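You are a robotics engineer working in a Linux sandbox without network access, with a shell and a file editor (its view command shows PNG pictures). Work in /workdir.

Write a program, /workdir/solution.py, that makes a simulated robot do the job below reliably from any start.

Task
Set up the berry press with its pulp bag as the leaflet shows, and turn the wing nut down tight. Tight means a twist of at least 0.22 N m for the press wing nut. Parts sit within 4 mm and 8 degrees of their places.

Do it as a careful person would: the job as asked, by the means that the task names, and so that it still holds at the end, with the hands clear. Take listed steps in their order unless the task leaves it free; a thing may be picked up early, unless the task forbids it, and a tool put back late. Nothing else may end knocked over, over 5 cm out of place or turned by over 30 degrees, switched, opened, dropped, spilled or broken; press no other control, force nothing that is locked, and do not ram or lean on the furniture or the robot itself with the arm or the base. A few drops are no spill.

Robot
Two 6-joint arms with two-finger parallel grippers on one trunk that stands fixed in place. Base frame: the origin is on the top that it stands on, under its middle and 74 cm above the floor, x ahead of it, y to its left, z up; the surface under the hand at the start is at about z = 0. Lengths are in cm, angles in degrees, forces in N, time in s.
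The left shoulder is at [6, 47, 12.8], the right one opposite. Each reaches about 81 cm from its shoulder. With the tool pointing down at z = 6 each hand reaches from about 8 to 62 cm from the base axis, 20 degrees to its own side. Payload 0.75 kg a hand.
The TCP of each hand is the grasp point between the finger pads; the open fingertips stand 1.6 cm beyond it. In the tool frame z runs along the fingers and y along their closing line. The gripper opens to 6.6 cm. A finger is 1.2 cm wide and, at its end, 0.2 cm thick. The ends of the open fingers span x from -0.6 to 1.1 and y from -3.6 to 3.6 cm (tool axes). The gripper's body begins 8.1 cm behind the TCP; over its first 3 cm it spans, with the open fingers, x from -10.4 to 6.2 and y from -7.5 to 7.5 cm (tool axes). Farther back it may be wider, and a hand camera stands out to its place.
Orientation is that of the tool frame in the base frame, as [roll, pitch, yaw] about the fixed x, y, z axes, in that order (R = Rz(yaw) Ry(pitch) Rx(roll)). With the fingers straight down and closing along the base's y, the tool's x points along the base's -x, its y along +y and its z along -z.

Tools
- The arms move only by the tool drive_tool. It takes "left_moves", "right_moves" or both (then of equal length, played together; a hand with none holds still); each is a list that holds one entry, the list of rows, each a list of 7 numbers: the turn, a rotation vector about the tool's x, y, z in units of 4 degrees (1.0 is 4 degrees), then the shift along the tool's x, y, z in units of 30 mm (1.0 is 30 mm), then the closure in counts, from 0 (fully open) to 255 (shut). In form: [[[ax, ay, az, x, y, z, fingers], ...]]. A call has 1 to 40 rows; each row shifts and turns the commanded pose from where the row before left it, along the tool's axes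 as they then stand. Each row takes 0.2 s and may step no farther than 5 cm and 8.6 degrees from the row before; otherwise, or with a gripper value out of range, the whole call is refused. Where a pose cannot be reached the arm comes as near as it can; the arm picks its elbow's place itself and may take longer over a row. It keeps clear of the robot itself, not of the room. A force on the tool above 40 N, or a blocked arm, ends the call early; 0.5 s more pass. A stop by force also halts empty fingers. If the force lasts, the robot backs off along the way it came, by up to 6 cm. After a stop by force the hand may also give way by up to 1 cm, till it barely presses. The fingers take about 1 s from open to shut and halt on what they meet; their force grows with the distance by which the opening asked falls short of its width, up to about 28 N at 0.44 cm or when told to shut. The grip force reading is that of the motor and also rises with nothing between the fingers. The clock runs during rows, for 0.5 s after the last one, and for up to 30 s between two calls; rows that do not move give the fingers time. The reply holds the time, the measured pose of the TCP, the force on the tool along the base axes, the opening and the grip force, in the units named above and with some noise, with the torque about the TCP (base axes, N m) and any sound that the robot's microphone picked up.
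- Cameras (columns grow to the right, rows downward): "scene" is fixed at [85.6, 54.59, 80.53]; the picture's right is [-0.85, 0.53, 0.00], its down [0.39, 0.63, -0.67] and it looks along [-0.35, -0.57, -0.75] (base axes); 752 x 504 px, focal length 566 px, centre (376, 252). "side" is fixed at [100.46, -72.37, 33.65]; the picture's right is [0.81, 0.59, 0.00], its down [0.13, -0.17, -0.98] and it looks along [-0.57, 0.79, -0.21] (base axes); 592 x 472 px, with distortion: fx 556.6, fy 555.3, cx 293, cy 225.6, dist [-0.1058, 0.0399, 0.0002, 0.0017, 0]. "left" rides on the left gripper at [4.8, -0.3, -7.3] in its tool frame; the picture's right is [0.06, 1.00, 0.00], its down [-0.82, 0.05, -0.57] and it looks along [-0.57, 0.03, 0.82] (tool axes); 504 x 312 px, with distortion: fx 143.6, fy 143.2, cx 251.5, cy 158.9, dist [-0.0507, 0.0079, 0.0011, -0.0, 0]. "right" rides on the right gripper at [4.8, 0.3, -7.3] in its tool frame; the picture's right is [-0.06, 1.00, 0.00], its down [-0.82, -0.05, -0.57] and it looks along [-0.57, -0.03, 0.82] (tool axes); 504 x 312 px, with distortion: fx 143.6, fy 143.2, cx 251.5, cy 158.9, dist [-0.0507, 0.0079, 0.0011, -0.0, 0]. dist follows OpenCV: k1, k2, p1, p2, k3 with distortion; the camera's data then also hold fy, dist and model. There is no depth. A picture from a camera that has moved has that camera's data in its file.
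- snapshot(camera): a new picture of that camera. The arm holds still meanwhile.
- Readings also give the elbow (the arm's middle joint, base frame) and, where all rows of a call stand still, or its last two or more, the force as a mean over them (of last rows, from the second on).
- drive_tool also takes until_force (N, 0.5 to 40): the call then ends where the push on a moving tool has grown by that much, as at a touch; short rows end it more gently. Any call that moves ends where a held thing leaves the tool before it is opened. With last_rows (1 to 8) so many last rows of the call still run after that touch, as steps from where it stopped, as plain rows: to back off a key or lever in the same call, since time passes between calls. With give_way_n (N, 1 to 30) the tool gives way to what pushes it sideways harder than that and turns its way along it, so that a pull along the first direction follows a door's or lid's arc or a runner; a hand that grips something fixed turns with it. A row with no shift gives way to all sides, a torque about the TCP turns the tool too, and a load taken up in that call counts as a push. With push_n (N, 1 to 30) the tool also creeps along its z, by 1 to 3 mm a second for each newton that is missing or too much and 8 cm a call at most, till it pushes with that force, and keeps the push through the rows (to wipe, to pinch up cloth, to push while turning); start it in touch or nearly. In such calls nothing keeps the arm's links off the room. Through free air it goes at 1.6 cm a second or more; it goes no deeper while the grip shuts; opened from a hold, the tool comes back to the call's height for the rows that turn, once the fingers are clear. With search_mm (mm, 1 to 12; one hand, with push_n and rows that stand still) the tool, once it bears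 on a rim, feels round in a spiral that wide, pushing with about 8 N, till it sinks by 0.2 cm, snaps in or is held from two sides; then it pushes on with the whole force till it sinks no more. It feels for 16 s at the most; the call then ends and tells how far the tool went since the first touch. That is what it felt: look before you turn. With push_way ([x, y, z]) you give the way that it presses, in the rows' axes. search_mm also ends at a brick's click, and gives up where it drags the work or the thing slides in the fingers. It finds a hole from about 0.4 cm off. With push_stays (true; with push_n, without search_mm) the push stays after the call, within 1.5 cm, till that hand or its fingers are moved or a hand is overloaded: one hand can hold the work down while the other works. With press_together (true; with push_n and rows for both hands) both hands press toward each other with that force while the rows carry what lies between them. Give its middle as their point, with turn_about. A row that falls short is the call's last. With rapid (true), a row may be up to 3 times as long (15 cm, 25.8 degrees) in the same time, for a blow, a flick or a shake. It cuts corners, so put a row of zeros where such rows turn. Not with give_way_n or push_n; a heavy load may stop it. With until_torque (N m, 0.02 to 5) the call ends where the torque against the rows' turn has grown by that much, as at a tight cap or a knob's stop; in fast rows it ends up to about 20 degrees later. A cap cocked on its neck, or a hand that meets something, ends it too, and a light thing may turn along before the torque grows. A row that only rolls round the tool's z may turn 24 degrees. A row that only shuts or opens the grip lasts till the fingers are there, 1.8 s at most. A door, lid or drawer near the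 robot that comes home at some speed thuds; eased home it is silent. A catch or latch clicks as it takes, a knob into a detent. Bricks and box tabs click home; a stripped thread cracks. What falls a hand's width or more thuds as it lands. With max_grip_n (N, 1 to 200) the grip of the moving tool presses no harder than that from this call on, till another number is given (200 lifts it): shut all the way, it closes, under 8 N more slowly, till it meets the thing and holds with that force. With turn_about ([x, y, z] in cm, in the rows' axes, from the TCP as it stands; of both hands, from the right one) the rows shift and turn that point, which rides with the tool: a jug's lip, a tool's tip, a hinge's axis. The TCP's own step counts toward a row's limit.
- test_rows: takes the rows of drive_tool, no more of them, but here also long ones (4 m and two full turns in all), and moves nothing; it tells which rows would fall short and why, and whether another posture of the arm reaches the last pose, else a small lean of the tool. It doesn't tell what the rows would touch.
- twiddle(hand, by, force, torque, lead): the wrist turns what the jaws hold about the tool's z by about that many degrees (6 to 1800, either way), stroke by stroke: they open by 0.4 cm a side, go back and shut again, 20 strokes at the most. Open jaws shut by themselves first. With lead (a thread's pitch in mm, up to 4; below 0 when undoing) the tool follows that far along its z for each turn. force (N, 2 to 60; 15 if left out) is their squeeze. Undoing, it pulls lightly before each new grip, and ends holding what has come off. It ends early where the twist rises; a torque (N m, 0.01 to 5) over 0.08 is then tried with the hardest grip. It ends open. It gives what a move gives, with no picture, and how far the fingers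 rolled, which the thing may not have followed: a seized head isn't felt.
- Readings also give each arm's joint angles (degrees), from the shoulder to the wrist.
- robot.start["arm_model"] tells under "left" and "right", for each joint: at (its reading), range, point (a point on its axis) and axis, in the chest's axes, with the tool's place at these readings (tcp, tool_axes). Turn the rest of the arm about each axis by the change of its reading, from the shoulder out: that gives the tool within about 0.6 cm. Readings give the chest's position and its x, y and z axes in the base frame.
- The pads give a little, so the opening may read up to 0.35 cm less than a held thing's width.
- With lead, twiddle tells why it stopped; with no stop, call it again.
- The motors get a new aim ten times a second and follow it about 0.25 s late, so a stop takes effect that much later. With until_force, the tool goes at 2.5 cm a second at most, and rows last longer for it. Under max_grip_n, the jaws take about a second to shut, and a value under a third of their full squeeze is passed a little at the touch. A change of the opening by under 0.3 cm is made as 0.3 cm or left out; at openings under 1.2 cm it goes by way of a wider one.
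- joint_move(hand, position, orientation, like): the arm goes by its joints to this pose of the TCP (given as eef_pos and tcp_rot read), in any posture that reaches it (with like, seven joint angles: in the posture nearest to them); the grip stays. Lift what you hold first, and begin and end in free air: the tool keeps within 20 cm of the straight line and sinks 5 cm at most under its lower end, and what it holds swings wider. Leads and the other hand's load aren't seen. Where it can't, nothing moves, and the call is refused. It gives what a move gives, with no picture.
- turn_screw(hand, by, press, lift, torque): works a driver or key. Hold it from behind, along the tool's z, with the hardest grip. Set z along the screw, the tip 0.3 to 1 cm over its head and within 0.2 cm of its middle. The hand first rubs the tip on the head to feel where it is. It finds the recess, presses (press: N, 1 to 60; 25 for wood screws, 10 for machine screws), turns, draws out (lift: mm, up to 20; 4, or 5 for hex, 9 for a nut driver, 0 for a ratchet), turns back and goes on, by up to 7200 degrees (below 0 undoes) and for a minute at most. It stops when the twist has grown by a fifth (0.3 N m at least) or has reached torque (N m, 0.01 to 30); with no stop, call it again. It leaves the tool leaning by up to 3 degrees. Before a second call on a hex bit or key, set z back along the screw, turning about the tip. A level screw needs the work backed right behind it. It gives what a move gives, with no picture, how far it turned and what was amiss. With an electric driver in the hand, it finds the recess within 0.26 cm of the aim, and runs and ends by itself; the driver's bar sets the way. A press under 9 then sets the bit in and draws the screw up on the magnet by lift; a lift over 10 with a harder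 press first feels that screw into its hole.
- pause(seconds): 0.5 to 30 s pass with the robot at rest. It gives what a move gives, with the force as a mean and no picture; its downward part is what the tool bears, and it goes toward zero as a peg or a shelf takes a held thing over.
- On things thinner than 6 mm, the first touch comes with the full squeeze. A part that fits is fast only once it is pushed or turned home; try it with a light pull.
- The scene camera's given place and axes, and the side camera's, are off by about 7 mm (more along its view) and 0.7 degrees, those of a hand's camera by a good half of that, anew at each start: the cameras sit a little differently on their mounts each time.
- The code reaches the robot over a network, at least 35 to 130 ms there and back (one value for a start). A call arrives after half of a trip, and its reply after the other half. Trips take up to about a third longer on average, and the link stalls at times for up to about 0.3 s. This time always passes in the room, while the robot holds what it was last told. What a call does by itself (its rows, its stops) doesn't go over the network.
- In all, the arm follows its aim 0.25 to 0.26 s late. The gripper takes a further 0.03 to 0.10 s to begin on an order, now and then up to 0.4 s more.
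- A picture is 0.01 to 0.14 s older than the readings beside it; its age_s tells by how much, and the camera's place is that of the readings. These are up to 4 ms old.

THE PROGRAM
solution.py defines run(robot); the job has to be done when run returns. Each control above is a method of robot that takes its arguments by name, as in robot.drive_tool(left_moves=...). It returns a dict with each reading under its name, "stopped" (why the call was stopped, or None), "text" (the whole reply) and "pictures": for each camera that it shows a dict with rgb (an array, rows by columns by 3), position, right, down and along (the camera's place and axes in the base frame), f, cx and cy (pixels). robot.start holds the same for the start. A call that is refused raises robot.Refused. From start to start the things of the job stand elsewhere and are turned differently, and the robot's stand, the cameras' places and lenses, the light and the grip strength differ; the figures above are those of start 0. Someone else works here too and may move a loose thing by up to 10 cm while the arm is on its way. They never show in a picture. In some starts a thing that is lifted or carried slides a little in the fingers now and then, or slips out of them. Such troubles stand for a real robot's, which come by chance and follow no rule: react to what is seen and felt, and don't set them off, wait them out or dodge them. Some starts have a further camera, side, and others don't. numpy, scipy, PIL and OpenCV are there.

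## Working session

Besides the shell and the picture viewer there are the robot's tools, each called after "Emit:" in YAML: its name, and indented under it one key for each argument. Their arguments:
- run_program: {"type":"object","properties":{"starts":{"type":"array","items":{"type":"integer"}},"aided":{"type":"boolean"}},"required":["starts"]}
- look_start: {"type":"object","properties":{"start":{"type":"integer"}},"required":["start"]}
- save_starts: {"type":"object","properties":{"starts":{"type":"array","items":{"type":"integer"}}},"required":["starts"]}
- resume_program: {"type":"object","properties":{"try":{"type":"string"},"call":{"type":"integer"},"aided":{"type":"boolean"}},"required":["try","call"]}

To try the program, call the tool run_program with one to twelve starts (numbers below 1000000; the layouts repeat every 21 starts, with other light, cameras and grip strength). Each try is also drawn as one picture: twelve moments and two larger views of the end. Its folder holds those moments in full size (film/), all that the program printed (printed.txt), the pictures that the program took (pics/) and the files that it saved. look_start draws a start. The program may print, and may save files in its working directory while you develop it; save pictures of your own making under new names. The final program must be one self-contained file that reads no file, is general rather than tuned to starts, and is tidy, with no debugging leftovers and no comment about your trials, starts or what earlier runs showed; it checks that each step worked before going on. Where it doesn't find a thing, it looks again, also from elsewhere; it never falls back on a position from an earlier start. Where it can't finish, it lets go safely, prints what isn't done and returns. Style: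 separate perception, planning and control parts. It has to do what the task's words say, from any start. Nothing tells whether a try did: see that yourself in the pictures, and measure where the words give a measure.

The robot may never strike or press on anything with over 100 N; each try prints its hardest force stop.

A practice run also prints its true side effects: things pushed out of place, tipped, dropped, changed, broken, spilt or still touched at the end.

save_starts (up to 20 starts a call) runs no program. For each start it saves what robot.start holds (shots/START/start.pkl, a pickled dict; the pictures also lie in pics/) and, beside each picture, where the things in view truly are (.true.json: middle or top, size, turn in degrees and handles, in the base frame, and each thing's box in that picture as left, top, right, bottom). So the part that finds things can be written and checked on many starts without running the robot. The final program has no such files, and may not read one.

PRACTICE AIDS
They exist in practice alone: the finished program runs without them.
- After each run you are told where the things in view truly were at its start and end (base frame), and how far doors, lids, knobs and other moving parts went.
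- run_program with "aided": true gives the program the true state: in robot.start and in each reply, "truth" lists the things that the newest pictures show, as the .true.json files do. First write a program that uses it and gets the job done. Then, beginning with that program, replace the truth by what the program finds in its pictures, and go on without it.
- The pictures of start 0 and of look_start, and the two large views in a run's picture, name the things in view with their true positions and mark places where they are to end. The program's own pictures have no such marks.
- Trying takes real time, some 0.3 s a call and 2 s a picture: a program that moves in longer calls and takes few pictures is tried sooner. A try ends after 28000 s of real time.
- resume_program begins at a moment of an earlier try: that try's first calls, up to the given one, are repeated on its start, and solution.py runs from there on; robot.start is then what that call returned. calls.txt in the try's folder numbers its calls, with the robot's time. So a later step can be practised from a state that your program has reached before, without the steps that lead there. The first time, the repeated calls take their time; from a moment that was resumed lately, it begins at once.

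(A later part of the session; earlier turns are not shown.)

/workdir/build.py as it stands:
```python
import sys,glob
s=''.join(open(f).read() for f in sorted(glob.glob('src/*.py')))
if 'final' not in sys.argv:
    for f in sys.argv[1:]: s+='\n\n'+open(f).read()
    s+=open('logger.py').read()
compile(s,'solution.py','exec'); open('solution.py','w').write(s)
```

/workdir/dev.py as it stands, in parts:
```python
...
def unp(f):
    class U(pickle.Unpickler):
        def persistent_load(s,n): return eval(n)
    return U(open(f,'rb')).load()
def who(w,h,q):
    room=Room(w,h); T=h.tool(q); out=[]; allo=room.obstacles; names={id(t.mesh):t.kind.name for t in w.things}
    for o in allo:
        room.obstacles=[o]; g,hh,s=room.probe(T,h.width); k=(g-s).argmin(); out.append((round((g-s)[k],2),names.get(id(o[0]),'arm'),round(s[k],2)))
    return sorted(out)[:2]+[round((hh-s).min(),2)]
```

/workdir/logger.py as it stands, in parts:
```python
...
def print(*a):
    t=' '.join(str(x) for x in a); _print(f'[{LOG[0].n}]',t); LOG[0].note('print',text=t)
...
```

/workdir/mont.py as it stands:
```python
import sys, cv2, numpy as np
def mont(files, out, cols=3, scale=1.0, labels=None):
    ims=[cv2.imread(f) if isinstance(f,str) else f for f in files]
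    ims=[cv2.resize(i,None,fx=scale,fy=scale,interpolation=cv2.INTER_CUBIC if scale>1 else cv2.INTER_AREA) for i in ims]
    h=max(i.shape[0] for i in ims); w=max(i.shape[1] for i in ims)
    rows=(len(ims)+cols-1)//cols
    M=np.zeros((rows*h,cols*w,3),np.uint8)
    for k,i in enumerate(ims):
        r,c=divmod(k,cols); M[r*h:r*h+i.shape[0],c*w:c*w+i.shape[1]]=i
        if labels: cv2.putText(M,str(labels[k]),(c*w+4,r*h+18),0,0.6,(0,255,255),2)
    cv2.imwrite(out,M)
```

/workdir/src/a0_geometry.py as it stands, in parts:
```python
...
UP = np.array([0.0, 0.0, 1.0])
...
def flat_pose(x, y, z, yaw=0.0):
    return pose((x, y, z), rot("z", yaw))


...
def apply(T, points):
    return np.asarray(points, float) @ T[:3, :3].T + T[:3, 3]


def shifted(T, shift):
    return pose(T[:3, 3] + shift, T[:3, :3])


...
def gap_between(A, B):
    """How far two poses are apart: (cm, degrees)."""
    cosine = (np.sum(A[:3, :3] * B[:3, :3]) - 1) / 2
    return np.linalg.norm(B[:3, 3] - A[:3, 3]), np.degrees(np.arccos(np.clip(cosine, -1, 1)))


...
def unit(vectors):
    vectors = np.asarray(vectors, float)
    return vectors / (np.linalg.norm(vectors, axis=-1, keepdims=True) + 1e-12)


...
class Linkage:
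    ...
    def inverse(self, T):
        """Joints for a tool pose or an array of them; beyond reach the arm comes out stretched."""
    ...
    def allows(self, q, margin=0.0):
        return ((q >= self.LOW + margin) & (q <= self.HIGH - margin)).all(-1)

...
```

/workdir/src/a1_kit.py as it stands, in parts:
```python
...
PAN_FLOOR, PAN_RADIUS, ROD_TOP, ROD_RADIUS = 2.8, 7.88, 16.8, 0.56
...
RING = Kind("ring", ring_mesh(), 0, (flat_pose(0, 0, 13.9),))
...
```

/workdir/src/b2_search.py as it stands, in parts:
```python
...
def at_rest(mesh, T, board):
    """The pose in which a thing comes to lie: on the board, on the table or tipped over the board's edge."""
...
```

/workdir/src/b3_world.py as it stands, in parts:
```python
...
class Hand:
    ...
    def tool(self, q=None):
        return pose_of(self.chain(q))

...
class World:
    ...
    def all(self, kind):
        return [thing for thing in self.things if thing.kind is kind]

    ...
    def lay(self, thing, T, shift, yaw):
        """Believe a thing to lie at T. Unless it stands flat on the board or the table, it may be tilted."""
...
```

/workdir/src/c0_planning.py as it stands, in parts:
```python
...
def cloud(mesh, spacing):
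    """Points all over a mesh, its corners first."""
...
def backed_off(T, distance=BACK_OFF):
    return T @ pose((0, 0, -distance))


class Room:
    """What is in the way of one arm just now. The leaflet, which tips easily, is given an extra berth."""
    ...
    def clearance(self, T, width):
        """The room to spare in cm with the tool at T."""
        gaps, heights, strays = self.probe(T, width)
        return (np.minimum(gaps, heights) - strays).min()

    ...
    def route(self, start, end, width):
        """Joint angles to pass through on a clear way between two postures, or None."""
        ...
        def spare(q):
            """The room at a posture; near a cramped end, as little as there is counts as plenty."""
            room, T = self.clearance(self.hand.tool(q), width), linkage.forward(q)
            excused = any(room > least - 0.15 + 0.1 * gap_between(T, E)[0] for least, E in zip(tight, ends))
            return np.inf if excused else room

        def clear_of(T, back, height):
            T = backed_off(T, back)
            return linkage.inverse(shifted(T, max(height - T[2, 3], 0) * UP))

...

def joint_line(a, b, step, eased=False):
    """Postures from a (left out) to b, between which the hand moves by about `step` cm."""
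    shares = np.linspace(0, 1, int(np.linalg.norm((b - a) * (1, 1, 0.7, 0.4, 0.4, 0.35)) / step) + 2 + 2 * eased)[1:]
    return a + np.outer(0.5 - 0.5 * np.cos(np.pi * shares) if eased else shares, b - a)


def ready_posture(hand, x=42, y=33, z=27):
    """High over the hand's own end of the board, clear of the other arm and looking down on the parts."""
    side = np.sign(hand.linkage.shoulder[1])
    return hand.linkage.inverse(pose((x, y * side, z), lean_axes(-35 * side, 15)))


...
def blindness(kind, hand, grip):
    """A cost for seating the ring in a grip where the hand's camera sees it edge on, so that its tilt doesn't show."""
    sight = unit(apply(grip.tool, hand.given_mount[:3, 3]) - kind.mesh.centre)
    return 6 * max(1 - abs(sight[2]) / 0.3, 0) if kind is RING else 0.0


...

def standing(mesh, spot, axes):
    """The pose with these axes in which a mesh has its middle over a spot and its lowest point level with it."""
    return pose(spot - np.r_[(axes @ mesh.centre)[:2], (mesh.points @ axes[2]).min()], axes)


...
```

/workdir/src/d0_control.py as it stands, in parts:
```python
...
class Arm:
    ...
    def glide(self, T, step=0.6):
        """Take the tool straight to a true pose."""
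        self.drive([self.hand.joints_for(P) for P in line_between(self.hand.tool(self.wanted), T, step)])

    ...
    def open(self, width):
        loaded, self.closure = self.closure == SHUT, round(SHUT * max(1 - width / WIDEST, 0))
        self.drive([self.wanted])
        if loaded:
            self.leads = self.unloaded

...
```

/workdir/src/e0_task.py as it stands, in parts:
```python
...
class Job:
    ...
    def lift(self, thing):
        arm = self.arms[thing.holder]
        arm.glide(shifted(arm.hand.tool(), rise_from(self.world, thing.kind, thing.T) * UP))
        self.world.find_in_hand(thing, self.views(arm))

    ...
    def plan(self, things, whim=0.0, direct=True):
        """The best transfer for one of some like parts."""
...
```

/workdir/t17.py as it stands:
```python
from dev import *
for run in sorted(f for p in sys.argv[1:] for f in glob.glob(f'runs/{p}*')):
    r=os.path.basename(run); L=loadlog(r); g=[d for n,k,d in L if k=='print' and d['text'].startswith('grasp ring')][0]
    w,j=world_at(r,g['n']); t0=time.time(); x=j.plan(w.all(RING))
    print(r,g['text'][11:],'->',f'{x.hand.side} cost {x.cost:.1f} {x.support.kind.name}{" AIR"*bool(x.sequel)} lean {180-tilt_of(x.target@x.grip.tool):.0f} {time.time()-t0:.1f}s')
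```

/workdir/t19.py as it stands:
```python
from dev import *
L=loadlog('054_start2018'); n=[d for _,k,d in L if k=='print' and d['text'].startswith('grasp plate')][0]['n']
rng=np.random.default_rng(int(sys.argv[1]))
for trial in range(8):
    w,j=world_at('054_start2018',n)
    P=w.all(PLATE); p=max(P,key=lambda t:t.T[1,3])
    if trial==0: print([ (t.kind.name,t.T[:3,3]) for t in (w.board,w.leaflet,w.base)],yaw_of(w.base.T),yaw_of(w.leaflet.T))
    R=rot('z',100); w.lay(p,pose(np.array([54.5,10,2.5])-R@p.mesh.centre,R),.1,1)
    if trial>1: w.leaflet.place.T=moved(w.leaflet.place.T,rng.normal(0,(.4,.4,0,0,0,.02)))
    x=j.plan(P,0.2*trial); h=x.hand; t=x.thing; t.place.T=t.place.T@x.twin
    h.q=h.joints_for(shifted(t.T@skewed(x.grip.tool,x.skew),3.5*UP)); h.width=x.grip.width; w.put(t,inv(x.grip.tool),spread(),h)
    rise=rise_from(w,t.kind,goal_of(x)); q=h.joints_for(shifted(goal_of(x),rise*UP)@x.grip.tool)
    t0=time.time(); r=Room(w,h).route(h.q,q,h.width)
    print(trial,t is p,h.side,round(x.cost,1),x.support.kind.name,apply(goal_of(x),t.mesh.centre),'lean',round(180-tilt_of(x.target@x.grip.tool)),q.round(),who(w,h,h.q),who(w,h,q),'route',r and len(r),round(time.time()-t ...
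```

```bash
cd /workdir && export OMP_NUM_THREADS=1 OPENBLAS_NUM_THREADS=1; cp runs/054_start2018/route_53.pkl tmp/rq/99_00_grate_real.pkl; cat > t21.py <<'EOF'
from dev import *
fs=sorted(glob.glob('tmp/rq/*.pkl'))[int(sys.argv[1])::2] if sys.argv[1] in '01' else sys.argv[1:]; ts=[]
for f in fs:
    w,side,q=unp(f); h=w.hands[side]; room=Room(w,h); t0=time.time(); r=room.route(h.q,q,h.width); ts.append(time.time()-t0)
    if r is None or ts[-1]>1.0 or len(fs)<100:
        o=''
        if r:
            ps=[p for a,b in zip(r,r[1:]) for p in joint_line(a,b,.5)]
            c=[room.clearance(h.tool(p),h.width) for p in ps if min(gap_between(h.tool(p),h.tool(e))[0] for e in (h.q,q))>3]
            o=f'len {len(ps)//2} least {min(c,default=9):.2f}'
        print(f[7:-4],side,r and len(r),o,f'{ts[-1]:.1f}s',who(w,h,h.q)[0][:2],who(w,h,q)[:2])
print(len(fs),np.mean(ts),max(ts))
EOF
(python t21.py 0 > tmp/r0.txt & python t21.py 1 > tmp/r1.txt; wait); sort tmp/r0.txt tmp/r1.txt | cut -c1-170
```

```text
00_11_plate_carry left None  2.0s (1.29, 'base') [(-0.1, 'base', 0.3), (1.03, 'leaflet', 0.44)]
00_14_plate_carry left 2 len 47 least 0.33 1.4s (0.54, 'leaflet') [(3.92, 'base', 0.48), (4.05, 'block', 0.3)]
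00_20_block_carry left 5 len 79 least 0.71 1.2s (5.35, 'ring') [(0.38, 'base', 0.3), (0.62, 'leaflet', 0.62)]
00_23_block_carry left 5 len 123 least 0.65 2.9s (2.62, 'leaflet') [(0.38, 'base', 0.3), (0.58, 'leaflet', 0.65)]
00_24_block_back left 4 len 87 least 0.64 3.8s (0.77, 'leaflet') [(10.59, 'leaflet', 0.44), (22.6, 'nut', 0.15)]
01_02_grate_carry right 4 len 40 least 0.63 1.0s (0.26, 'base') [(0.88, 'leaflet', 0.5), (1.2, 'base', 0.3)]
01_05_bag_carry right 4 len 47 least 0.71 1.5s (2.38, 'drum') [(0.79, 'leaflet', 0.48), (1.47, 'base', 0.3)]
01_11_plate_carry left 5 len 69 least 0.70 1.7s (1.23, 'leaflet') [(-0.1, 'base', 0.3), (1.07, 'leaflet', 0.44)]
01_17_block_carry left 3 len 114 least 0.59 2.7s (2.33, 'yoke') [(0.34, 'leaflet', 0.9), (0.38, 'base', 0.3)]
01_18_block_back left 2 len 73 least 0.60 3.6s (0.62, 'leaflet') [(8.46, 'leaflet', 0.44), (21.62, 'nut', 0.15)]
01_22_block_leave left 2 len 61 least 0.76 1.1s (1.22, 'leaflet') [(8.46, 'leaflet', 0.44), (21.66, 'nut', 0.15)]
01_29_ring_carry left 5 len 76 least 1.60 1.1s (8.22, 'base') [(0.78, 'leaflet', 0.5), (1.21, 'base', 0.3)]
02_11_plate_carry left 4 len 131 least 0.39 1.6s (3.52, 'block') [(-0.1, 'base', 0.3), (1.06, 'leaflet', 0.44)]
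02_13_plate_go left 4 len 105 least 0.49 1.1s (9.31, 'leaflet') [(0.32, 'leaflet', 0.9), (1.99, 'base', 0.6)]
02_20_block_carry left 5 len 87 least 0.61 1.4s (3.4, 'yoke') [(0.38, 'base', 0.3), (0.66, 'leaflet', 0.56)]
03_13_plate_go left 2 len 63 least 0.75 2.2s (10.75, 'leaflet') [(0.97, 'leaflet', 0.5), (2.29, 'plate', 0.15)]
03_14_plate_carry left 5 len 66 least 0.55 2.6s (0.78, 'leaflet') [(-0.1, 'base', 0.3), (1.03, 'leaflet', 0.44)]
03_20_block_carry left 4 len 104 least 0.04 2.7s (1.15, 'leaflet') [(0.14, 'leaflet', 0.9), (0.38, 'base', 0.3)]
04_14_plate_carry left 5 len 64 least 0.70 2.1s (2.77, 'base') [(-0.1, 'base', 0.3), (1.02, 'leaflet', 0.44)]
04_19_block_go left 2 len 56 least 0.30 2.1s (11.85, 'leaflet') [(0.33, 'leaflet', 0.9), (2.24, 'block', 0.15)]
05_06_bag_back right 2 len 40 least 0.47 1.7s (0.49, 'leaflet') [(3.2, 'leaflet', 0.31), (17.21, 'drum', 0.15)]
05_13_plate_go left 2 len 54 least 0.30 2.1s (15.95, 'leaflet') [(0.39, 'leaflet', 0.86), (2.01, 'plate', 0.15)]
05_14_plate_carry left 5 len 77 least 0.31 1.4s (0.42, 'leaflet') [(-0.1, 'base', 0.3), (1.1, 'leaflet', 0.44)]
05_17_block_carry left 5 len 118 least 0.70 1.8s (1.63, 'leaflet') [(0.25, 'base', 0.15), (0.3, 'leaflet', 0.9)]
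05_19_block_go left 5 len 114 least 2.00 2.0s (15.95, 'leaflet') [(1.57, 'leaflet', 0.5), (2.29, 'block', 0.15)]
05_23_block_carry right 5 len 126 least 0.58 2.3s (4.5, 'leaflet') [(0.38, 'base', 0.3), (0.7, 'leaflet', 0.56)]
06_14_plate_carry left 5 len 57 least 0.65 1.8s (0.59, 'base') [(-0.1, 'base', 0.3), (0.89, 'leaflet', 0.9)]
06_23_block_carry right 4 len 60 least 0.29 2.7s (4.91, 'leaflet') [(0.38, 'base', 0.3), (0.4, 'leaflet', 0.9)]
06_24_block_back right 2 len 69 least 0.31 1.7s (0.43, 'leaflet') [(8.61, 'leaflet', 0.44), (20.41, 'base', 0.15)]
06_25_yoke_go left 2 len 60 least 0.33 2.0s (10.33, 'leaflet') [(0.35, 'leaflet', 0.9), (2.2, 'yoke', 0.15)]
06_29_ring_carry left 5 len 77 least 1.43 1.1s (8.79, 'leaflet') [(0.79, 'leaflet', 0.5), (1.21, 'base', 0.3)]
07_11_plate_carry left 4 len 90 least 0.10 1.1s (1.89, 'block') [(-0.1, 'base', 0.3), (1.03, 'leaflet', 0.44)]
07_12_plate_back left 2 len 78 least 0.81 1.0s (1.03, 'leaflet') [(10.78, 'leaflet', 0.44), (23.05, 'block', 0.15)]
07_13_plate_go left 4 len 70 least 1.25 2.8s (10.78, 'leaflet') [(0.52, 'leaflet', 0.9), (2.1, 'base', 0.48)]
07_26_block_carry right 5 len 76 least 0.75 1.1s (4.92, 'leaflet') [(0.38, 'base', 0.3), (0.58, 'leaflet', 0.65)]
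08_11_plate_carry left 5 len 62 least 0.72 1.4s (0.67, 'leaflet') [(-0.1, 'base', 0.3), (1.05, 'leaflet', 0.44)]
08_20_block_carry left 4 len 93 least 0.58 1.5s (6.11, 'block') [(0.38, 'base', 0.3), (0.65, 'leaflet', 0.56)]
08_23_block_carry left 5 len 162 least 0.43 1.2s (3.73, 'leaflet') [(0.16, 'leaflet', 0.9), (0.38, 'base', 0.3)]
08_24_block_back left 2 len 81 least 0.38 3.7s (0.54, 'leaflet') [(11.33, 'leaflet', 0.44), (23.35, 'nut', 0.15)]
08_33_nut_back left 4 len 94 least 3.04 1.7s (1.78, 'leaflet') [(11.33, 'leaflet', 0.44), (27.02, 'base', 0.33)]
09_06_bag_back right 2 len 49 least 0.76 1.8s (0.38, 'leaflet') [(9.11, 'leaflet', 0.33), (17.78, 'drum', 0.15)]
09_11_plate_carry left 5 len 70 least 0.34 2.2s (2.85, 'yoke') [(-0.1, 'base', 0.3), (1.03, 'leaflet', 0.44)]
09_14_plate_carry left 3 len 102 least 0.32 1.5s (0.36, 'leaflet') [(-0.1, 'base', 0.3), (0.34, 'leaflet', 0.9)]
09_20_block_carry left 4 len 137 least 0.04 1.8s (3.03, 'yoke') [(0.38, 'base', 0.3), (0.39, 'leaflet', 0.9)]
10_14_plate_carry left 5 len 77 least 0.31 1.1s (0.32, 'leaflet') [(-0.1, 'base', 0.3), (0.36, 'leaflet', 0.9)]
10_16_block_go left 2 len 35 least 0.77 1.4s (8.31, 'leaflet') [(1.02, 'leaflet', 0.44), (3.0, 'block', 0.15)]
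10_26_yoke_carry left 4 len 77 least 0.88 1.2s (2.21, 'base') [(0.75, 'leaflet', 0.52), (2.16, 'base', 0.3)]
10_29_ring_carry left 5 len 61 least 1.63 1.1s (3.99, 'nut') [(0.87, 'leaflet', 0.5), (1.21, 'base', 0.3)]
10_32_nut_carry left 5 len 66 least 1.42 1.4s (13.59, 'leaflet') [(0.83, 'leaflet', 0.5), (1.2, 'base', 0.3)]
11_13_plate_go left 5 len 68 least 0.70 1.1s (9.2, 'leaflet') [(0.3, 'leaflet', 0.9), (2.37, 'plate', 0.15)]
11_14_plate_carry left 5 len 69 least 0.50 2.3s (0.44, 'leaflet') [(-0.1, 'base', 0.3), (1.02, 'leaflet', 0.44)]
11_17_block_carry left 4 len 75 least 0.58 1.3s (3.73, 'leaflet') [(0.38, 'base', 0.3), (0.72, 'leaflet', 0.62)]
11_22_block_go left 2 len 29 least 0.69 1.7s (9.19, 'leaflet') [(0.46, 'leaflet', 0.9), (3.69, 'block', 0.15)]
11_26_block_carry left 5 len 134 least 0.43 2.4s (4.43, 'leaflet') [(0.2, 'leaflet', 0.9), (0.38, 'base', 0.3)]
11_27_block_back left 2 len 78 least 0.58 3.4s (0.59, 'leaflet') [(9.2, 'leaflet', 0.44), (24.61, 'base', 0.15)]
11_29_yoke_carry left 4 len 91 least 0.73 2.1s (2.13, 'base') [(0.72, 'leaflet', 0.52), (2.16, 'base', 0.3)]
11_36_nut_back left 4 len 92 least 3.04 1.6s (1.76, 'leaflet') [(9.2, 'leaflet', 0.44), (24.29, 'base', 0.15)]
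12_11_plate_carry left 5 len 64 least 0.62 1.4s (0.42, 'base') [(-0.1, 'base', 0.3), (1.02, 'leaflet', 0.44)]
12_17_block_carry left 3 len 86 least 0.60 2.0s (2.44, 'leaflet') [(0.38, 'base', 0.3), (0.72, 'leaflet', 0.62)]
12_23_block_carry right 5 len 109 least 0.64 2.6s (4.78, 'leaflet') [(0.38, 'base', 0.3), (0.61, 'leaflet', 0.62)]
13_14_plate_carry left 5 len 65 least 0.70 1.6s (1.06, 'leaflet') [(-0.1, 'base', 0.3), (1.03, 'leaflet', 0.44)]
13_20_block_carry left 5 len 110 least 0.41 1.4s (6.14, 'leaflet') [(0.18, 'leaflet', 0.9), (0.38, 'base', 0.3)]
14_05_bag_carry right 4 len 58 least 0.74 2.2s (2.27, 'drum') [(0.76, 'leaflet', 0.5), (1.47, 'base', 0.3)]
14_11_plate_carry left 5 len 60 least 0.69 1.4s (1.03, 'leaflet') [(-0.1, 'base', 0.3), (0.34, 'leaflet', 0.9)]
14_17_block_carry left 4 len 115 least 0.72 1.9s (2.09, 'block') [(0.38, 'base', 0.3), (0.58, 'leaflet', 0.65)]
14_18_block_back left 2 len 73 least 0.58 4.5s (0.77, 'leaflet') [(10.25, 'leaflet', 0.44), (23.88, 'block', 0.15)]
14_19_block_go left 2 len 58 least 0.31 2.1s (10.25, 'leaflet') [(0.32, 'leaflet', 0.9), (2.61, 'block', 0.15)]
14_23_block_carry right 5 len 102 least 0.59 2.7s (4.94, 'leaflet') [(0.38, 'base', 0.3), (0.6, 'leaflet', 0.69)]
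14_26_yoke_carry left 4 len 77 least 0.77 1.7s (2.43, 'base') [(0.65, 'leaflet', 0.56), (2.16, 'base', 0.3)]
14_31_nut_go left 2 len 52 least 0.38 2.1s (10.11, 'leaflet') [(0.41, 'leaflet', 0.9), (2.09, 'nut', 0.15)]
14_33_nut_back left 4 len 74 least 1.77 1.1s (0.87, 'leaflet') [(10.25, 'leaflet', 0.44), (27.24, 'base', 0.33)]
15_13_plate_go left 2 len 54 least 0.78 1.8s (8.57, 'leaflet') [(0.75, 'leaflet', 0.5), (2.29, 'plate', 0.15)]
15_14_plate_carry left 5 len 69 least 0.52 2.8s (0.66, 'leaflet') [(-0.1, 'base', 0.3), (1.06, 'leaflet', 0.44)]
15_17_block_carry left 5 len 84 least 0.69 1.5s (5.92, 'nut') [(0.38, 'base', 0.3), (0.96, 'leaflet', 0.62)]
15_20_block_carry left 5 len 96 least 0.71 2.3s (2.83, 'nut') [(0.38, 'base', 0.3), (0.79, 'leaflet', 0.5)]
16_05_bag_carry right 3 len 75 least 0.71 2.2s (2.24, 'drum') [(0.69, 'leaflet', 0.52), (1.47, 'base', 0.3)]
16_17_plate_carry left None  1.8s (1.19, 'nut') [(-0.1, 'base', 0.3), (0.94, 'leaflet', 0.44)]
16_23_block_carry left 5 len 113 least 0.62 2.2s (6.53, 'leaflet') [(0.38, 'base', 0.3), (0.57, 'leaflet', 0.65)]
16_24_block_back left 4 len 88 least 0.64 3.5s (0.76, 'leaflet') [(10.3, 'leaflet', 0.44), (23.45, 'base', 0.15)]
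17_14_plate_carry left 5 len 65 least 0.67 1.0s (0.89, 'leaflet') [(-0.1, 'base', 0.3), (1.04, 'leaflet', 0.44)]
17_17_block_carry left 5 len 90 least 0.70 1.0s (2.3, 'block') [(0.38, 'base', 0.3), (0.62, 'leaflet', 0.62)]
17_23_block_carry right 4 len 110 least 0.59 2.2s (4.24, 'leaflet') [(0.38, 'base', 0.3), (0.65, 'leaflet', 0.56)]
18_02_grate_carry right 4 len 59 least 0.73 1.6s (0.54, 'base') [(1.2, 'base', 0.3), (1.37, 'leaflet', 0.5)]
18_05_bag_carry right 4 len 61 least 0.66 2.1s (2.39, 'drum') [(0.75, 'leaflet', 0.5), (1.47, 'base', 0.3)]
18_09_drum_back right 2 len 55 least 0.33 1.3s (0.37, 'leaflet') [(11.86, 'leaflet', 0.44), (28.14, 'base', 0.44)]
18_14_plate_carry left 5 len 78 least 0.70 2.4s (2.38, 'block') [(-0.1, 'base', 0.3), (1.03, 'leaflet', 0.44)]
18_19_block_go left None  2.6s (7.49, 'leaflet') [(0.56, 'leaflet', 0.65), (2.63, 'block', 0.15)]
18_20_block_carry left None  0.1s (0.55, 'leaflet') [(0.38, 'base', 0.3), (0.52, 'leaflet', 0.9)]
19_05_bag_carry right 4 len 81 least 0.72 1.8s (2.22, 'drum') [(0.66, 'leaflet', 0.55), (1.47, 'base', 0.3)]
19_14_plate_carry left 5 len 64 least 0.69 2.1s (2.17, 'block') [(-0.1, 'base', 0.3), (1.06, 'leaflet', 0.44)]
19_19_block_go left 2 len 48 least 0.31 2.0s (9.42, 'leaflet') [(0.41, 'leaflet', 0.9), (3.0, 'block', 0.15)]
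20_10_plate_go left 2 len 68 least 0.30 2.1s (9.46, 'leaflet') [(0.36, 'leaflet', 0.9), (0.53, 'drum', 0.48)]
20_11_plate_carry left 5 len 96 least 0.30 1.1s (0.33, 'leaflet') [(-0.1, 'base', 0.3), (0.66, 'leaflet', 0.9)]
20_20_block_carry left 4 len 113 least 0.65 1.1s (1.17, 'leaflet') [(0.32, 'leaflet', 0.9), (0.38, 'base', 0.3)]
20_22_block_go left 2 len 64 least 0.30 2.3s (9.39, 'leaflet') [(-0.05, 'leaflet', 0.9), (2.16, 'base', 0.37)]
20_26_block_carry right 5 len 103 least 0.59 2.6s (5.03, 'leaflet') [(0.38, 'base', 0.3), (0.46, 'leaflet', 0.9)]
20_28_yoke_go left 2 len 60 least 0.30 2.0s (9.03, 'leaflet') [(0.33, 'leaflet', 0.9), (2.46, 'yoke', 0.15)]
20_38_nut_carry left 5 len 108 least 1.35 1.2s (11.7, 'leaflet') [(0.91, 'leaflet', 0.5), (1.2, 'base', 0.3)]
21_20_block_carry left 4 len 79 least 0.60 1.6s (1.89, 'leaflet') [(0.38, 'base', 0.3), (0.62, 'leaflet', 0.62)]
21_26_block_carry left 4 len 133 least 0.67 2.3s (3.48, 'base') [(0.38, 'base', 0.3), (0.58, 'leaflet', 0.65)]
21_27_block_back left 4 len 87 least 0.64 3.8s (0.77, 'leaflet') [(10.59, 'leaflet', 0.44), (22.6, 'nut', 0.15)]
22_02_grate_carry right 4 len 55 least 0.84 1.3s (1.86, 'drum') [(0.89, 'leaflet', 0.5), (1.2, 'base', 0.3)]
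22_11_plate_carry left 5 len 61 least 0.71 1.9s (2.28, 'plate') [(-0.1, 'base', 0.3), (1.02, 'leaflet', 0.9)]
22_13_plate_go left 2 len 54 least 0.36 2.2s (8.15, 'leaflet') [(0.32, 'leaflet', 0.9), (1.92, 'plate', 0.15)]
22_14_plate_carry left 5 len 116 least 0.02 1.5s (0.41, 'leaflet') [(-0.1, 'base', 0.3), (0.38, 'leaflet', 0.9)]
22_17_block_carry left 4 len 145 least 0.61 2.5s (3.92, 'block') [(0.34, 'leaflet', 0.9), (0.38, 'base', 0.3)]
22_18_block_back left 2 len 73 least 0.60 3.5s (0.62, 'leaflet') [(8.46, 'leaflet', 0.44), (21.62, 'nut', 0.15)]
22_19_block_go left 2 len 58 least 0.31 2.4s (8.06, 'leaflet') [(-0.23, 'leaflet', 0.9), (2.16, 'base', 0.5)]
22_26_yoke_carry left 5 len 80 least 1.27 1.1s (7.77, 'ring') [(0.74, 'leaflet', 0.48), (2.16, 'base', 0.3)]
23_11_plate_carry left 4 len 131 least 0.39 1.5s (3.52, 'block') [(-0.1, 'base', 0.3), (1.06, 'leaflet', 0.44)]
23_13_plate_go left 2 len 67 least 0.31 2.9s (9.31, 'leaflet') [(0.32, 'leaflet', 0.9), (1.98, 'base', 0.6)]
23_20_block_carry left 4 len 91 least 0.34 2.6s (4.44, 'leaflet') [(0.38, 'base', 0.3), (0.66, 'leaflet', 0.56)]
24_05_bag_carry right 4 len 83 least 0.71 2.3s (3.25, 'drum') [(0.66, 'leaflet', 0.55), (1.47, 'base', 0.3)]
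24_14_plate_carry left 5 len 58 least 0.70 1.8s (0.69, 'base') [(-0.1, 'base', 0.3), (1.04, 'leaflet', 0.44)]
24_17_block_carry left 4 len 118 least 0.75 1.2s (2.93, 'leaflet') [(0.38, 'base', 0.3), (0.96, 'leaflet', 0.62)]
24_20_block_carry left 4 len 88 least 0.09 1.2s (0.32, 'leaflet') [(0.16, 'leaflet', 0.9), (0.38, 'base', 0.3)]
25_13_plate_go left 2 len 42 least 0.31 2.0s (11.85, 'leaflet') [(0.32, 'leaflet', 0.9), (2.1, 'base', 0.48)]
25_14_plate_carry left 5 len 71 least 0.31 1.5s (0.31, 'leaflet') [(-0.1, 'base', 0.3), (1.02, 'leaflet', 0.44)]
25_23_block_carry right 5 len 75 least 0.61 2.0s (1.3, 'leaflet') [(0.31, 'leaflet', 0.9), (0.38, 'base', 0.3)]
26_08_drum_carry right 5 len 127 least 1.85 3.4s (2.86, 'leaflet') [(0.92, 'leaflet', 0.42), (2.51, 'base', 0.3)]
26_13_plate_go left 2 len 51 least 0.54 2.2s (15.95, 'leaflet') [(0.47, 'leaflet', 0.86), (2.01, 'plate', 0.15)]
26_14_plate_carry left 5 len 76 least 0.30 1.3s (0.35, 'leaflet') [(-0.1, 'base', 0.3), (1.1, 'leaflet', 0.44)]
26_17_block_carry left 4 len 136 least 0.35 2.7s (1.86, 'nut') [(0.25, 'base', 0.15), (0.3, 'leaflet', 0.9)]
27_11_plate_carry left 5 len 47 least 0.34 1.0s (2.21, 'plate') [(-0.1, 'base', 0.3), (0.34, 'leaflet', 0.9)]
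27_14_plate_carry left 5 len 62 least 0.70 1.5s (1.33, 'leaflet') [(-0.1, 'base', 0.3), (0.88, 'leaflet', 0.9)]
27_17_block_carry left 5 len 145 least 0.72 1.8s (2.81, 'leaflet') [(0.38, 'base', 0.3), (0.41, 'leaflet', 0.9)]
27_19_block_go left 2 len 63 least 0.59 2.1s (10.81, 'leaflet') [(1.34, 'leaflet', 0.5), (2.51, 'block', 0.15)]
27_23_block_carry right 5 len 84 least 0.55 2.3s (5.03, 'leaflet') [(0.38, 'base', 0.3), (0.4, 'leaflet', 0.9)]
27_24_block_back right 2 len 69 least 0.31 1.7s (0.43, 'leaflet') [(8.55, 'leaflet', 0.44), (20.41, 'base', 0.15)]
27_29_ring_carry left 4 len 73 least 0.93 2.0s (13.52, 'leaflet') [(1.17, 'leaflet', 0.5), (1.21, 'base', 0.3)]
28_05_bag_carry right 4 len 58 least 0.72 2.1s (2.19, 'drum') [(0.75, 'leaflet', 0.5), (1.47, 'base', 0.3)]
28_11_plate_carry left 5 len 67 least 0.66 1.9s (1.77, 'block') [(-0.1, 'base', 0.3), (1.03, 'leaflet', 0.44)]
28_12_plate_back left 2 len 78 least 0.81 1.1s (1.03, 'leaflet') [(10.69, 'leaflet', 0.44), (23.04, 'block', 0.15)]
28_20_block_carry left 4 len 97 least 0.58 1.5s (1.88, 'block') [(0.38, 'base', 0.3), (0.73, 'leaflet', 0.62)]
28_29_block_carry right 4 len 108 least 0.61 2.5s (4.95, 'leaflet') [(0.38, 'base', 0.3), (0.73, 'leaflet', 0.62)]
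28_39_nut_back left 4 len 93 least 3.03 1.7s (1.76, 'leaflet') [(10.69, 'leaflet', 0.44), (26.24, 'base', 0.15)]
29_11_plate_carry left 5 len 59 least 0.72 1.2s (2.06, 'base') [(-0.1, 'base', 0.3), (1.05, 'leaflet', 0.44)]
29_17_plate_carry left 5 len 45 least 0.27 1.2s (3.18, 'block') [(-0.1, 'base', 0.3), (1.59, 'leaflet', 0.9)]
29_20_block_carry left 4 len 95 least 0.58 1.4s (2.33, 'leaflet') [(0.38, 'base', 0.3), (0.65, 'leaflet', 0.56)]
29_23_block_carry left 5 len 147 least 0.43 1.8s (5.68, 'nut') [(0.16, 'leaflet', 0.9), (0.38, 'base', 0.3)]
29_24_block_back left 2 len 81 least 0.38 3.6s (0.54, 'leaflet') [(11.33, 'leaflet', 0.44), (23.35, 'nut', 0.15)]
29_25_yoke_go left 2 len 72 least 0.32 2.4s (11.26, 'leaflet') [(0.36, 'leaflet', 0.9), (1.62, 'base', 0.9)]
29_33_nut_back left 4 len 94 least 3.04 1.6s (1.78, 'leaflet') [(11.33, 'leaflet', 0.44), (27.02, 'base', 0.33)]
30_06_bag_back right 2 len 49 least 0.76 1.8s (0.38, 'leaflet') [(9.11, 'leaflet', 0.33), (17.78, 'drum', 0.15)]
30_11_plate_carry left 5 len 65 least 0.54 1.9s (2.36, 'ring') [(-0.1, 'base', 0.3), (1.03, 'leaflet', 0.44)]
30_23_block_carry left 5 len 156 least 0.04 2.2s (4.67, 'yoke') [(0.38, 'base', 0.3), (0.39, 'leaflet', 0.9)]
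31_11_plate_carry left 5 len 61 least 0.70 1.4s (1.8, 'block') [(-0.1, 'base', 0.3), (0.36, 'leaflet', 0.9)]
31_23_block_carry right 5 len 81 least 0.59 2.3s (5.03, 'leaflet') [(0.38, 'base', 0.3), (0.44, 'leaflet', 0.9)]
31_24_block_back right 2 len 71 least 0.30 1.5s (0.32, 'leaflet') [(9.01, 'leaflet', 0.44), (22.65, 'base', 0.15)]
31_26_yoke_carry left 5 len 105 least 0.96 1.4s (2.98, 'base') [(0.75, 'leaflet', 0.52), (2.16, 'base', 0.3)]
31_29_ring_carry left 5 len 63 least 1.57 1.1s (3.06, 'nut') [(0.87, 'leaflet', 0.5), (1.21, 'base', 0.3)]
31_32_nut_carry left 4 len 92 least 0.98 2.4s (9.51, 'leaflet') [(0.83, 'leaflet', 0.5), (1.2, 'base', 0.3)]
32_05_bag_carry right 4 len 54 least 0.72 2.2s (2.26, 'drum') [(0.75, 'leaflet', 0.5), (1.47, 'base', 0.3)]
32_14_plate_carry left 5 len 62 least 0.70 1.8s (2.67, 'base') [(-0.1, 'base', 0.3), (1.02, 'leaflet', 0.44)]
32_17_block_carry left 4 len 158 least 0.59 1.7s (1.85, 'leaflet') [(0.38, 'base', 0.3), (0.72, 'leaflet', 0.62)]
32_23_block_carry left 5 len 146 least 0.43 1.8s (5.16, 'leaflet') [(0.2, 'leaflet', 0.9), (0.38, 'base', 0.3)]
32_24_block_back left 2 len 78 least 0.58 3.3s (0.59, 'leaflet') [(9.28, 'leaflet', 0.44), (24.61, 'base', 0.15)]
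33_11_plate_carry left 5 len 70 least 0.70 1.1s (1.01, 'leaflet') [(-0.1, 'base', 0.3), (1.02, 'leaflet', 0.44)]
33_12_plate_back left 2 len 80 least 0.95 1.1s (1.02, 'leaflet') [(11.67, 'leaflet', 0.44), (21.4, 'plate', 0.15)]
33_27_yoke_back right 2 len 69 least 0.34 5.4s (0.59, 'leaflet') [(7.78, 'leaflet', 0.44), (21.45, 'base', 0.15)]
34_14_plate_carry left 5 len 62 least 0.70 1.7s (2.86, 'block') [(-0.1, 'base', 0.3), (1.03, 'leaflet', 0.44)]
34_17_block_carry left 4 len 123 least 0.69 1.1s (2.92, 'block') [(0.38, 'base', 0.3), (0.96, 'leaflet', 0.62)]
34_20_block_carry left 5 len 106 least 0.39 1.6s (2.87, 'leaflet') [(0.18, 'leaflet', 0.9), (0.38, 'base', 0.3)]
34_22_yoke_go left 5 len 69 least 0.32 3.2s (10.84, 'leaflet') [(0.53, 'leaflet', 0.9), (2.11, 'base', 0.44)]
35_05_bag_carry right 4 len 63 least 0.77 2.2s (2.3, 'drum') [(0.76, 'leaflet', 0.5), (1.47, 'base', 0.3)]
35_11_plate_carry left 5 len 62 least 0.68 1.8s (1.59, 'leaflet') [(-0.1, 'base', 0.3), (0.34, 'leaflet', 0.9)]
35_14_plate_carry left 5 len 53 least 0.36 1.1s (1.84, 'block') [(-0.1, 'base', 0.3), (0.32, 'leaflet', 0.9)]
35_18_block_back left 2 len 73 least 0.58 4.4s (0.77, 'leaflet') [(10.25, 'leaflet', 0.44), (24.82, 'block', 0.15)]
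35_19_block_go left 2 len 56 least 0.32 2.2s (10.25, 'leaflet') [(0.57, 'leaflet', 0.9), (2.63, 'block', 0.15)]
35_23_block_carry right 5 len 102 least 0.59 3.0s (4.94, 'leaflet') [(0.38, 'base', 0.3), (0.6, 'leaflet', 0.69)]
35_26_yoke_carry left 4 len 55 least 1.04 1.5s (2.13, 'base') [(1.15, 'leaflet', 0.44), (2.16, 'base', 0.3)]
35_32_nut_carry left 4 len 59 least 1.56 2.3s (5.5, 'leaflet') [(1.15, 'leaflet', 0.5), (1.2, 'base', 0.3)]
36_14_plate_carry left 5 len 59 least 0.67 1.0s (0.76, 'leaflet') [(-0.1, 'base', 0.3), (1.06, 'leaflet', 0.44)]
36_20_block_carry left 5 len 81 least 0.65 1.5s (4.29, 'leaflet') [(0.38, 'base', 0.3), (0.66, 'leaflet', 0.56)]
37_02_grate_carry right 5 len 87 least 1.69 1.2s (3.02, 'drum') [(0.86, 'leaflet', 0.5), (1.2, 'base', 0.3)]
37_05_bag_carry right 4 len 59 least 0.66 1.8s (2.19, 'drum') [(0.66, 'leaflet', 0.55), (1.47, 'base', 0.3)]
37_13_plate_go left 2 len 58 least 0.87 1.9s (10.3, 'leaflet') [(0.84, 'leaflet', 0.38), (2.29, 'plate', 0.15)]
37_14_plate_carry left 5 len 72 least 0.56 2.8s (0.63, 'leaflet') [(-0.1, 'base', 0.3), (0.94, 'leaflet', 0.44)]
37_20_block_carry left 5 len 85 least 0.49 1.3s (7.22, 'leaflet') [(-0.28, 'leaflet', 0.9), (0.38, 'base', 0.3)]
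39_05_bag_carry right 5 len 67 least 0.74 1.6s (2.17, 'drum') [(0.77, 'leaflet', 0.48), (1.47, 'base', 0.3)]
39_09_drum_back right 2 len 55 least 0.33 1.2s (0.37, 'leaflet') [(11.86, 'leaflet', 0.44), (28.14, 'base', 0.44)]
39_11_plate_carry left 5 len 80 least 0.71 1.9s (2.02, 'base') [(-0.1, 'base', 0.3), (1.03, 'leaflet', 0.44)]
39_13_plate_go left 5 len 75 least 0.90 1.6s (7.49, 'leaflet') [(0.32, 'leaflet', 0.9), (2.04, 'base', 0.5)]
39_23_block_carry left 4 len 101 least 0.08 3.0s (0.84, 'leaflet') [(0.38, 'base', 0.3), (0.73, 'leaflet', 0.62)]
639 0.44906045722662935 5.397616386413574
640 0.4094392817467451 3.669656276702881
99_00_grate_real right None  1.8s (-0.23, 'base') [(1.2, 'base', 0.3), (5.47, 'leaflet', 0.3)]
```

```bash
cd /workdir && export OMP_NUM_THREADS=1 OPENBLAS_NUM_THREADS=1; python - <<'EOF'
f='src/c0_planning.py'; s=open(f).read()
old=s[s.index("        def clear_of(T, back, height):"):s.index("def joint_line(")]
new='''        def is_clear(margin, stops):
            probes = [tuple(q) for a, b in zip(stops, stops[1:]) for q in joint_line(a, b, 1.2)]
            return all(spare(q) > margin for first in (3, 1, 2, 0) for q in probes[first::4])

        def clear_of(T, back, height):
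            T = backed_off(T, back)
            return linkage.inverse(shifted(T, max(height - T[2, 3], 0) * UP))

        exits = [[clear_of(T, back, height) for T, back in zip(ends, backs)]
                 for backs in ((0, 0), (4, 0), (0, 4), (4, 4)) for height in (9, 15, 21, 26, 31)]
        detours = [[]] + exits + [[first, ready_posture(self.hand), last] for first, last in exits]
        offsets = np.random.default_rng(0).normal((0, -12, 0, 0, 0, 0), 15, (3 * len(exits), 6))
        detours += [[first, (first + last) / 2 + offset, last] for (first, last), offset in zip(3 * exits, offsets)]
        usual = [[start, *filter(linkage.allows, vias), end] for vias in detours]
        for margin, effort in ((1.5, 0), (0.6, 300), (0.0, 1500)):
            passable = partial(is_clear, margin)
            stops = next(filter(passable, usual), None) or explore(linkage, start, end, passable, effort)
            if stops:
                return stops
        return None


def explore(linkage, start, end, passable, effort):
    """Grow passable ways from two postures by random steps until they can be joined. Returns the stops, or None."""
    chance, trees = np.random.default_rng(0), ([[start]], [[end]])
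    for side in np.arange(effort) % 2:
        way = trees[side][chance.integers(len(trees[side]))]
        q = way[-1] + chance.normal(0, chance.choice((2, 5, 12)), 6)
        if linkage.allows(q, 3) and passable([way[-1], q]):
            trees[side].append(way + [q])
            first, last = (min(tree, key=lambda way: np.linalg.norm(way[-1] - q)) for tree in trees)
            if passable([first[-1], last[-1]]):
                return shortened(first + last[::-1], passable)
    return None


def shortened(stops, passable):
    """A route without the stops that it can do without."""
    for k in range(len(stops) - 2, 0, -1):
        if passable([stops[k - 1], stops[k + 1]]):
            stops = stops[:k] + stops[k + 1:]
    return stops


'''
open(f,'w').write(s.replace(old,new))
EOF
F=$(cat tmp/r0.txt tmp/r1.txt | awk '$3=="None" || ($6=="least" && $7<0.29) {print "tmp/rq/"$1".pkl"}' | sort); python t21.py $F | cut -c1-150; python t19.py 0 | sed 's/.*route/route/' | tr '\n' ';'
```

```text
00_11_plate_carry left 4 len 82 least 0.71 2.5s (1.29, 'base') [(-0.1, 'base', 0.3), (1.03, 'leaflet', 0.44)]
03_20_block_carry left 4 len 136 least 0.51 3.6s (1.15, 'leaflet') [(0.14, 'leaflet', 0.9), (0.38, 'base', 0.3)]
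07_11_plate_carry left 4 len 90 least 0.10 1.1s (1.89, 'block') [(-0.1, 'base', 0.3), (1.03, 'leaflet', 0.44)]
09_20_block_carry left 4 len 92 least 0.59 4.0s (3.03, 'yoke') [(0.38, 'base', 0.3), (0.39, 'leaflet', 0.9)]
16_17_plate_carry left 4 len 107 least 0.59 2.5s (1.19, 'nut') [(-0.1, 'base', 0.3), (0.94, 'leaflet', 0.44)]
18_19_block_go left 4 len 162 least 0.70 13.5s (7.49, 'leaflet') [(0.56, 'leaflet', 0.65), (2.63, 'block', 0.15)]
18_20_block_carry left 7 len 162 least 0.59 3.4s (0.55, 'leaflet') [(0.38, 'base', 0.3), (0.52, 'leaflet', 0.9)]
22_14_plate_carry left 4 len 133 least 0.66 0.4s (0.41, 'leaflet') [(-0.1, 'base', 0.3), (0.38, 'leaflet', 0.9)]
24_20_block_carry left 4 len 143 least 0.53 1.6s (0.32, 'leaflet') [(0.16, 'leaflet', 0.9), (0.38, 'base', 0.3)]
29_17_plate_carry left 5 len 45 least 0.27 1.1s (3.18, 'block') [(-0.1, 'base', 0.3), (1.59, 'leaflet', 0.9)]
30_23_block_carry left 4 len 93 least 0.59 4.3s (4.67, 'yoke') [(0.38, 'base', 0.3), (0.39, 'leaflet', 0.9)]
39_23_block_carry left 4 len 111 least 0.58 4.0s (0.84, 'leaflet') [(0.38, 'base', 0.3), (0.73, 'leaflet', 0.62)]
99_00_grate_real right 5 len 57 least 0.47 2.3s (-0.23, 'base') [(1.2, 'base', 0.3), (5.47, 'leaflet', 0.3)]
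13 3.4089421125558705 13.481194734573364
[('board', array([34.41, -0.01,  0.9 ])), ('leaflet', array([18.12,  1.82,  0.97])), ('base', array([39.6 , -0.71,  0.93]))] 83.61862642947371 83.54638255245001;route 4 2.2;route 4 2.1;route 4 2.2;route 5 2.0;route 4 2.6;route 4 2.6;route 4 2.7;route 4 2.5;
```

```bash
cd /workdir && export OMP_NUM_THREADS=1 OPENBLAS_NUM_THREADS=1; cat > t22.py <<'EOF'
from dev import *
w,side,q=unp(sorted(glob.glob('tmp/rq/16_*yoke_back.pkl'))[-1]); w.hands[side].q=q; j=Job.__new__(Job); j.world=w
r=w.all(RING)[0]; print('ring',r.T[:3,3],'base',w.base.T[:3,3],'nut',w.nut.T[:3,3],'leaflet',w.leaflet.T[:3,3]); T0=r.T
for dx in (-7,-3.5,0,3.5,7):
    o=''
    for dy in (-7,-3.5,0,3.5,7):
        T=flat_pose(T0[0,3]+dx,T0[1,3]+dy,.9); T=at_rest(r.mesh,T,w.board.T); w.lay(r,T,.1,1)
        try: x=j.plan([r]); o+=f'{x.cost:6.1f}'
        except Setback: o+='     -'
    print(round(T[0,3]),o,flush=True)
EOF
timeout 550 python t22.py
```

```text
ring [54.7  1.   0.9] base [42.   1.   0.9] nut [60.1 35.7  0.9] leaflet [20.24 -0.54  0.9 ]
48    1.8     -     -     -   1.2
51    0.4   8.6     -   8.1   0.3
55    0.4   0.9   3.0   0.5   0.2
58    0.5   1.1   0.9   0.4   0.2
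62    0.6   1.6   1.4   0.5   0.3
```

```bash
cd /workdir && export OMP_NUM_THREADS=1 OPENBLAS_NUM_THREADS=1; python - <<'EOF'
f='src/c0_planning.py'; s=open(f).read()
s=s.replace('''def standing(mesh, spot, axes):''','''def way_out(world, thing):
    """The shift that draws a part from under the press's pan, or None if it isn't there."""
    points = apply(thing.T, cloud(thing.mesh, 0.9)) - world.base.T[:3, 3]
    overlap = PAN_RADIUS - np.hypot(*points[points[:, 2] < PAN_FLOOR - 1, :2].T).min(initial=np.inf)
    return (overlap + 0.8) * unit(points.mean(0) * (1, 1, 0)) + 0.4 * UP if overlap > -0.2 else None


def standing(mesh, spot, axes):''')
s=s.replace("return 6 * max(1 - abs(sight[2]) / 0.3, 0)","return 10 * max(1 - abs(sight[2]) / 0.3, 0)")
open(f,'w').write(s)
f='src/e0_task.py'; s=open(f).read()
s=s.replace('''        arm = self.arms[thing.holder]
        arm.glide(shifted(arm.hand.tool(), rise_from''','''        arm, aside = self.arms[thing.holder], way_out(self.world, thing)
        if aside is not None:
            arm.glide(shifted(arm.hand.tool(), aside))
        arm.glide(shifted(arm.hand.tool(), rise_from''')
open(f,'w').write(s)
EOF
timeout 500 python t17.py 054 051 050 047; python build.py
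```

```text
047_start1002 right cost 0.7 skew 0 base lean 45 -> right cost 0.7 base lean 45 2.6s
047_start163 right cost 2.0 skew 0 base lean 54 -> right cost 3.6 board lean 54 5.6s
047_start164 left cost 0.7 skew 0 base lean 54 -> left cost 0.8 base lean 45 0.6s
047_start165 left cost 0.2 skew 0 base lean 18 -> left cost 0.2 base lean 18 0.6s
050_start1012 right cost 0.8 skew 0 base lean 54 -> right cost 0.9 base lean 45 4.3s
050_start1023 right cost 0.6 skew 0 base lean 45 -> right cost 0.6 base lean 45 2.8s
050_start1024 right cost 2.0 skew 0 base lean 54 -> left cost 2.8 base lean 36 5.5s
050_start1026 left cost 0.2 skew 0 base lean 18 -> left cost 0.2 base lean 18 0.5s
050_start500017 left cost 2.2 skew 0 base lean 72 -> left cost 7.6 base lean 72 18.2s
050_start98765 right cost 0.7 skew 0 base lean 45 -> right cost 0.7 base lean 45 1.5s
051_start1011 right cost 5.6 skew 0 base lean 72 -> right cost 7.7 base lean 72 18.0s
051_start1012 right cost 0.9 skew 0 base lean 45 -> right cost 0.9 base lean 45 4.0s
051_start166 left cost 0.2 skew 0 base lean 18 -> left cost 0.2 base lean 18 0.8s
051_start167 left cost 0.8 skew 0 base lean 36 -> left cost 0.8 base lean 36 1.1s
051_start168 left cost 0.3 skew 0 base lean 36 -> left cost 0.3 base lean 36 0.7s
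051_start171 right cost 5.8 skew 0 base lean 72 -> right cost 8.0 base lean 72 17.2s
051_start175 left cost 5.1 skew 0 base lean 72 -> left cost 7.3 base lean 72 18.1s
051_start500017 left cost 5.4 skew 0 base lean 72 -> left cost 7.5 base lean 72 19.6s
054_start2018 right cost 0.7 skew 0 base lean 45 -> right cost 0.7 base lean 45 1.9s
054_start2019 right cost 5.8 skew 0 base lean 72 -> right cost 7.9 base lean 72 18.3s
```

```bash
cd /workdir && sed -i 's/return 10 \* max(1 - abs(sight\[2\])/return 6 * max(1 - abs(sight[2])/' src/c0_planning.py && python build.py && diff -r old/src_052 src | grep -c '^[<>]'
```

```text
46
```

Emit:
resume_program:
  try: "054_start2018"
  call: 32

```text
start 2018: the program ran to its end; ended at 68 s after 0 calls; force stops 0; side effects: none; picture: runs/056_start2018/film.png
truly, at the start (base frame, cm): berry press base middle [39.8, -0.5, 9.3], turned 84.0 degrees; drain grate middle [51.9, -13.4, 2.2], turned 84.0 degrees; berry pulp bag middle [48.4, -35.5, 2.9], turned -170.0 degrees; slatted press drum middle [34.0, -21.0, 4.4], turned 84.0 degrees; half-round press plate middle [34.6, 17.2, 2.5], turned 84.0 degrees; press block middle [40.7, 25.8, 1.9], turned 86.0 degrees; half-round press plate middle [45.2, 34.6, 2.3], turned -102.0 degrees; press block middle [58.0, 20.3, 1.9], turned 90.0 degrees; press yoke middle [46.8, 17.0, 2.2], turned -101.0 degrees; thrust ring middle [58.7, -1.0, 1.4], turned -81.0 degrees; press wing nut middle [56.2, 33.7, 1.8], turned -76.0 degrees; leaflet middle [18.0, 2.0, 14.2], turned 84.0 degrees; project board middle [34.3, 0.1, 0.5], turned 84.0 degrees
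truly, at the end (base frame, cm): berry press base middle [39.8, -0.5, 9.3], turned 84.0 degrees; drain grate middle [42.5, -11.4, 2.2], turned 84.0 degrees; berry pulp bag middle [48.4, -35.5, 2.9], turned -170.0 degrees; slatted press drum middle [34.0, -21.0, 4.4], turned 84.0 degrees; half-round press plate middle [34.6, 17.2, 2.5], turned 84.0 degrees; press block middle [40.7, 25.8, 1.9], turned 86.0 degrees; half-round press plate middle [45.2, 34.6, 2.3], turned -102.0 degrees; press block middle [58.0, 20.3, 1.9], turned 90.0 degrees; press yoke middle [46.8, 17.0, 2.2], turned -101.0 degrees; thrust ring middle [58.7, -1.0, 1.4], turned -81.0 degrees; press wing nut middle [56.2, 33.7, 1.8], turned -76.0 degrees; leaflet middle [18.0, 2.0, 14.2], turned 84.0 degrees; project board middle [34.3, 0.1, 0.5], turned 84.0 degrees
[0] CRASH KeyError('left') ['run:2284', 'run:2229', '__init__:1920', '__init__:1046', '__init__:970']
```

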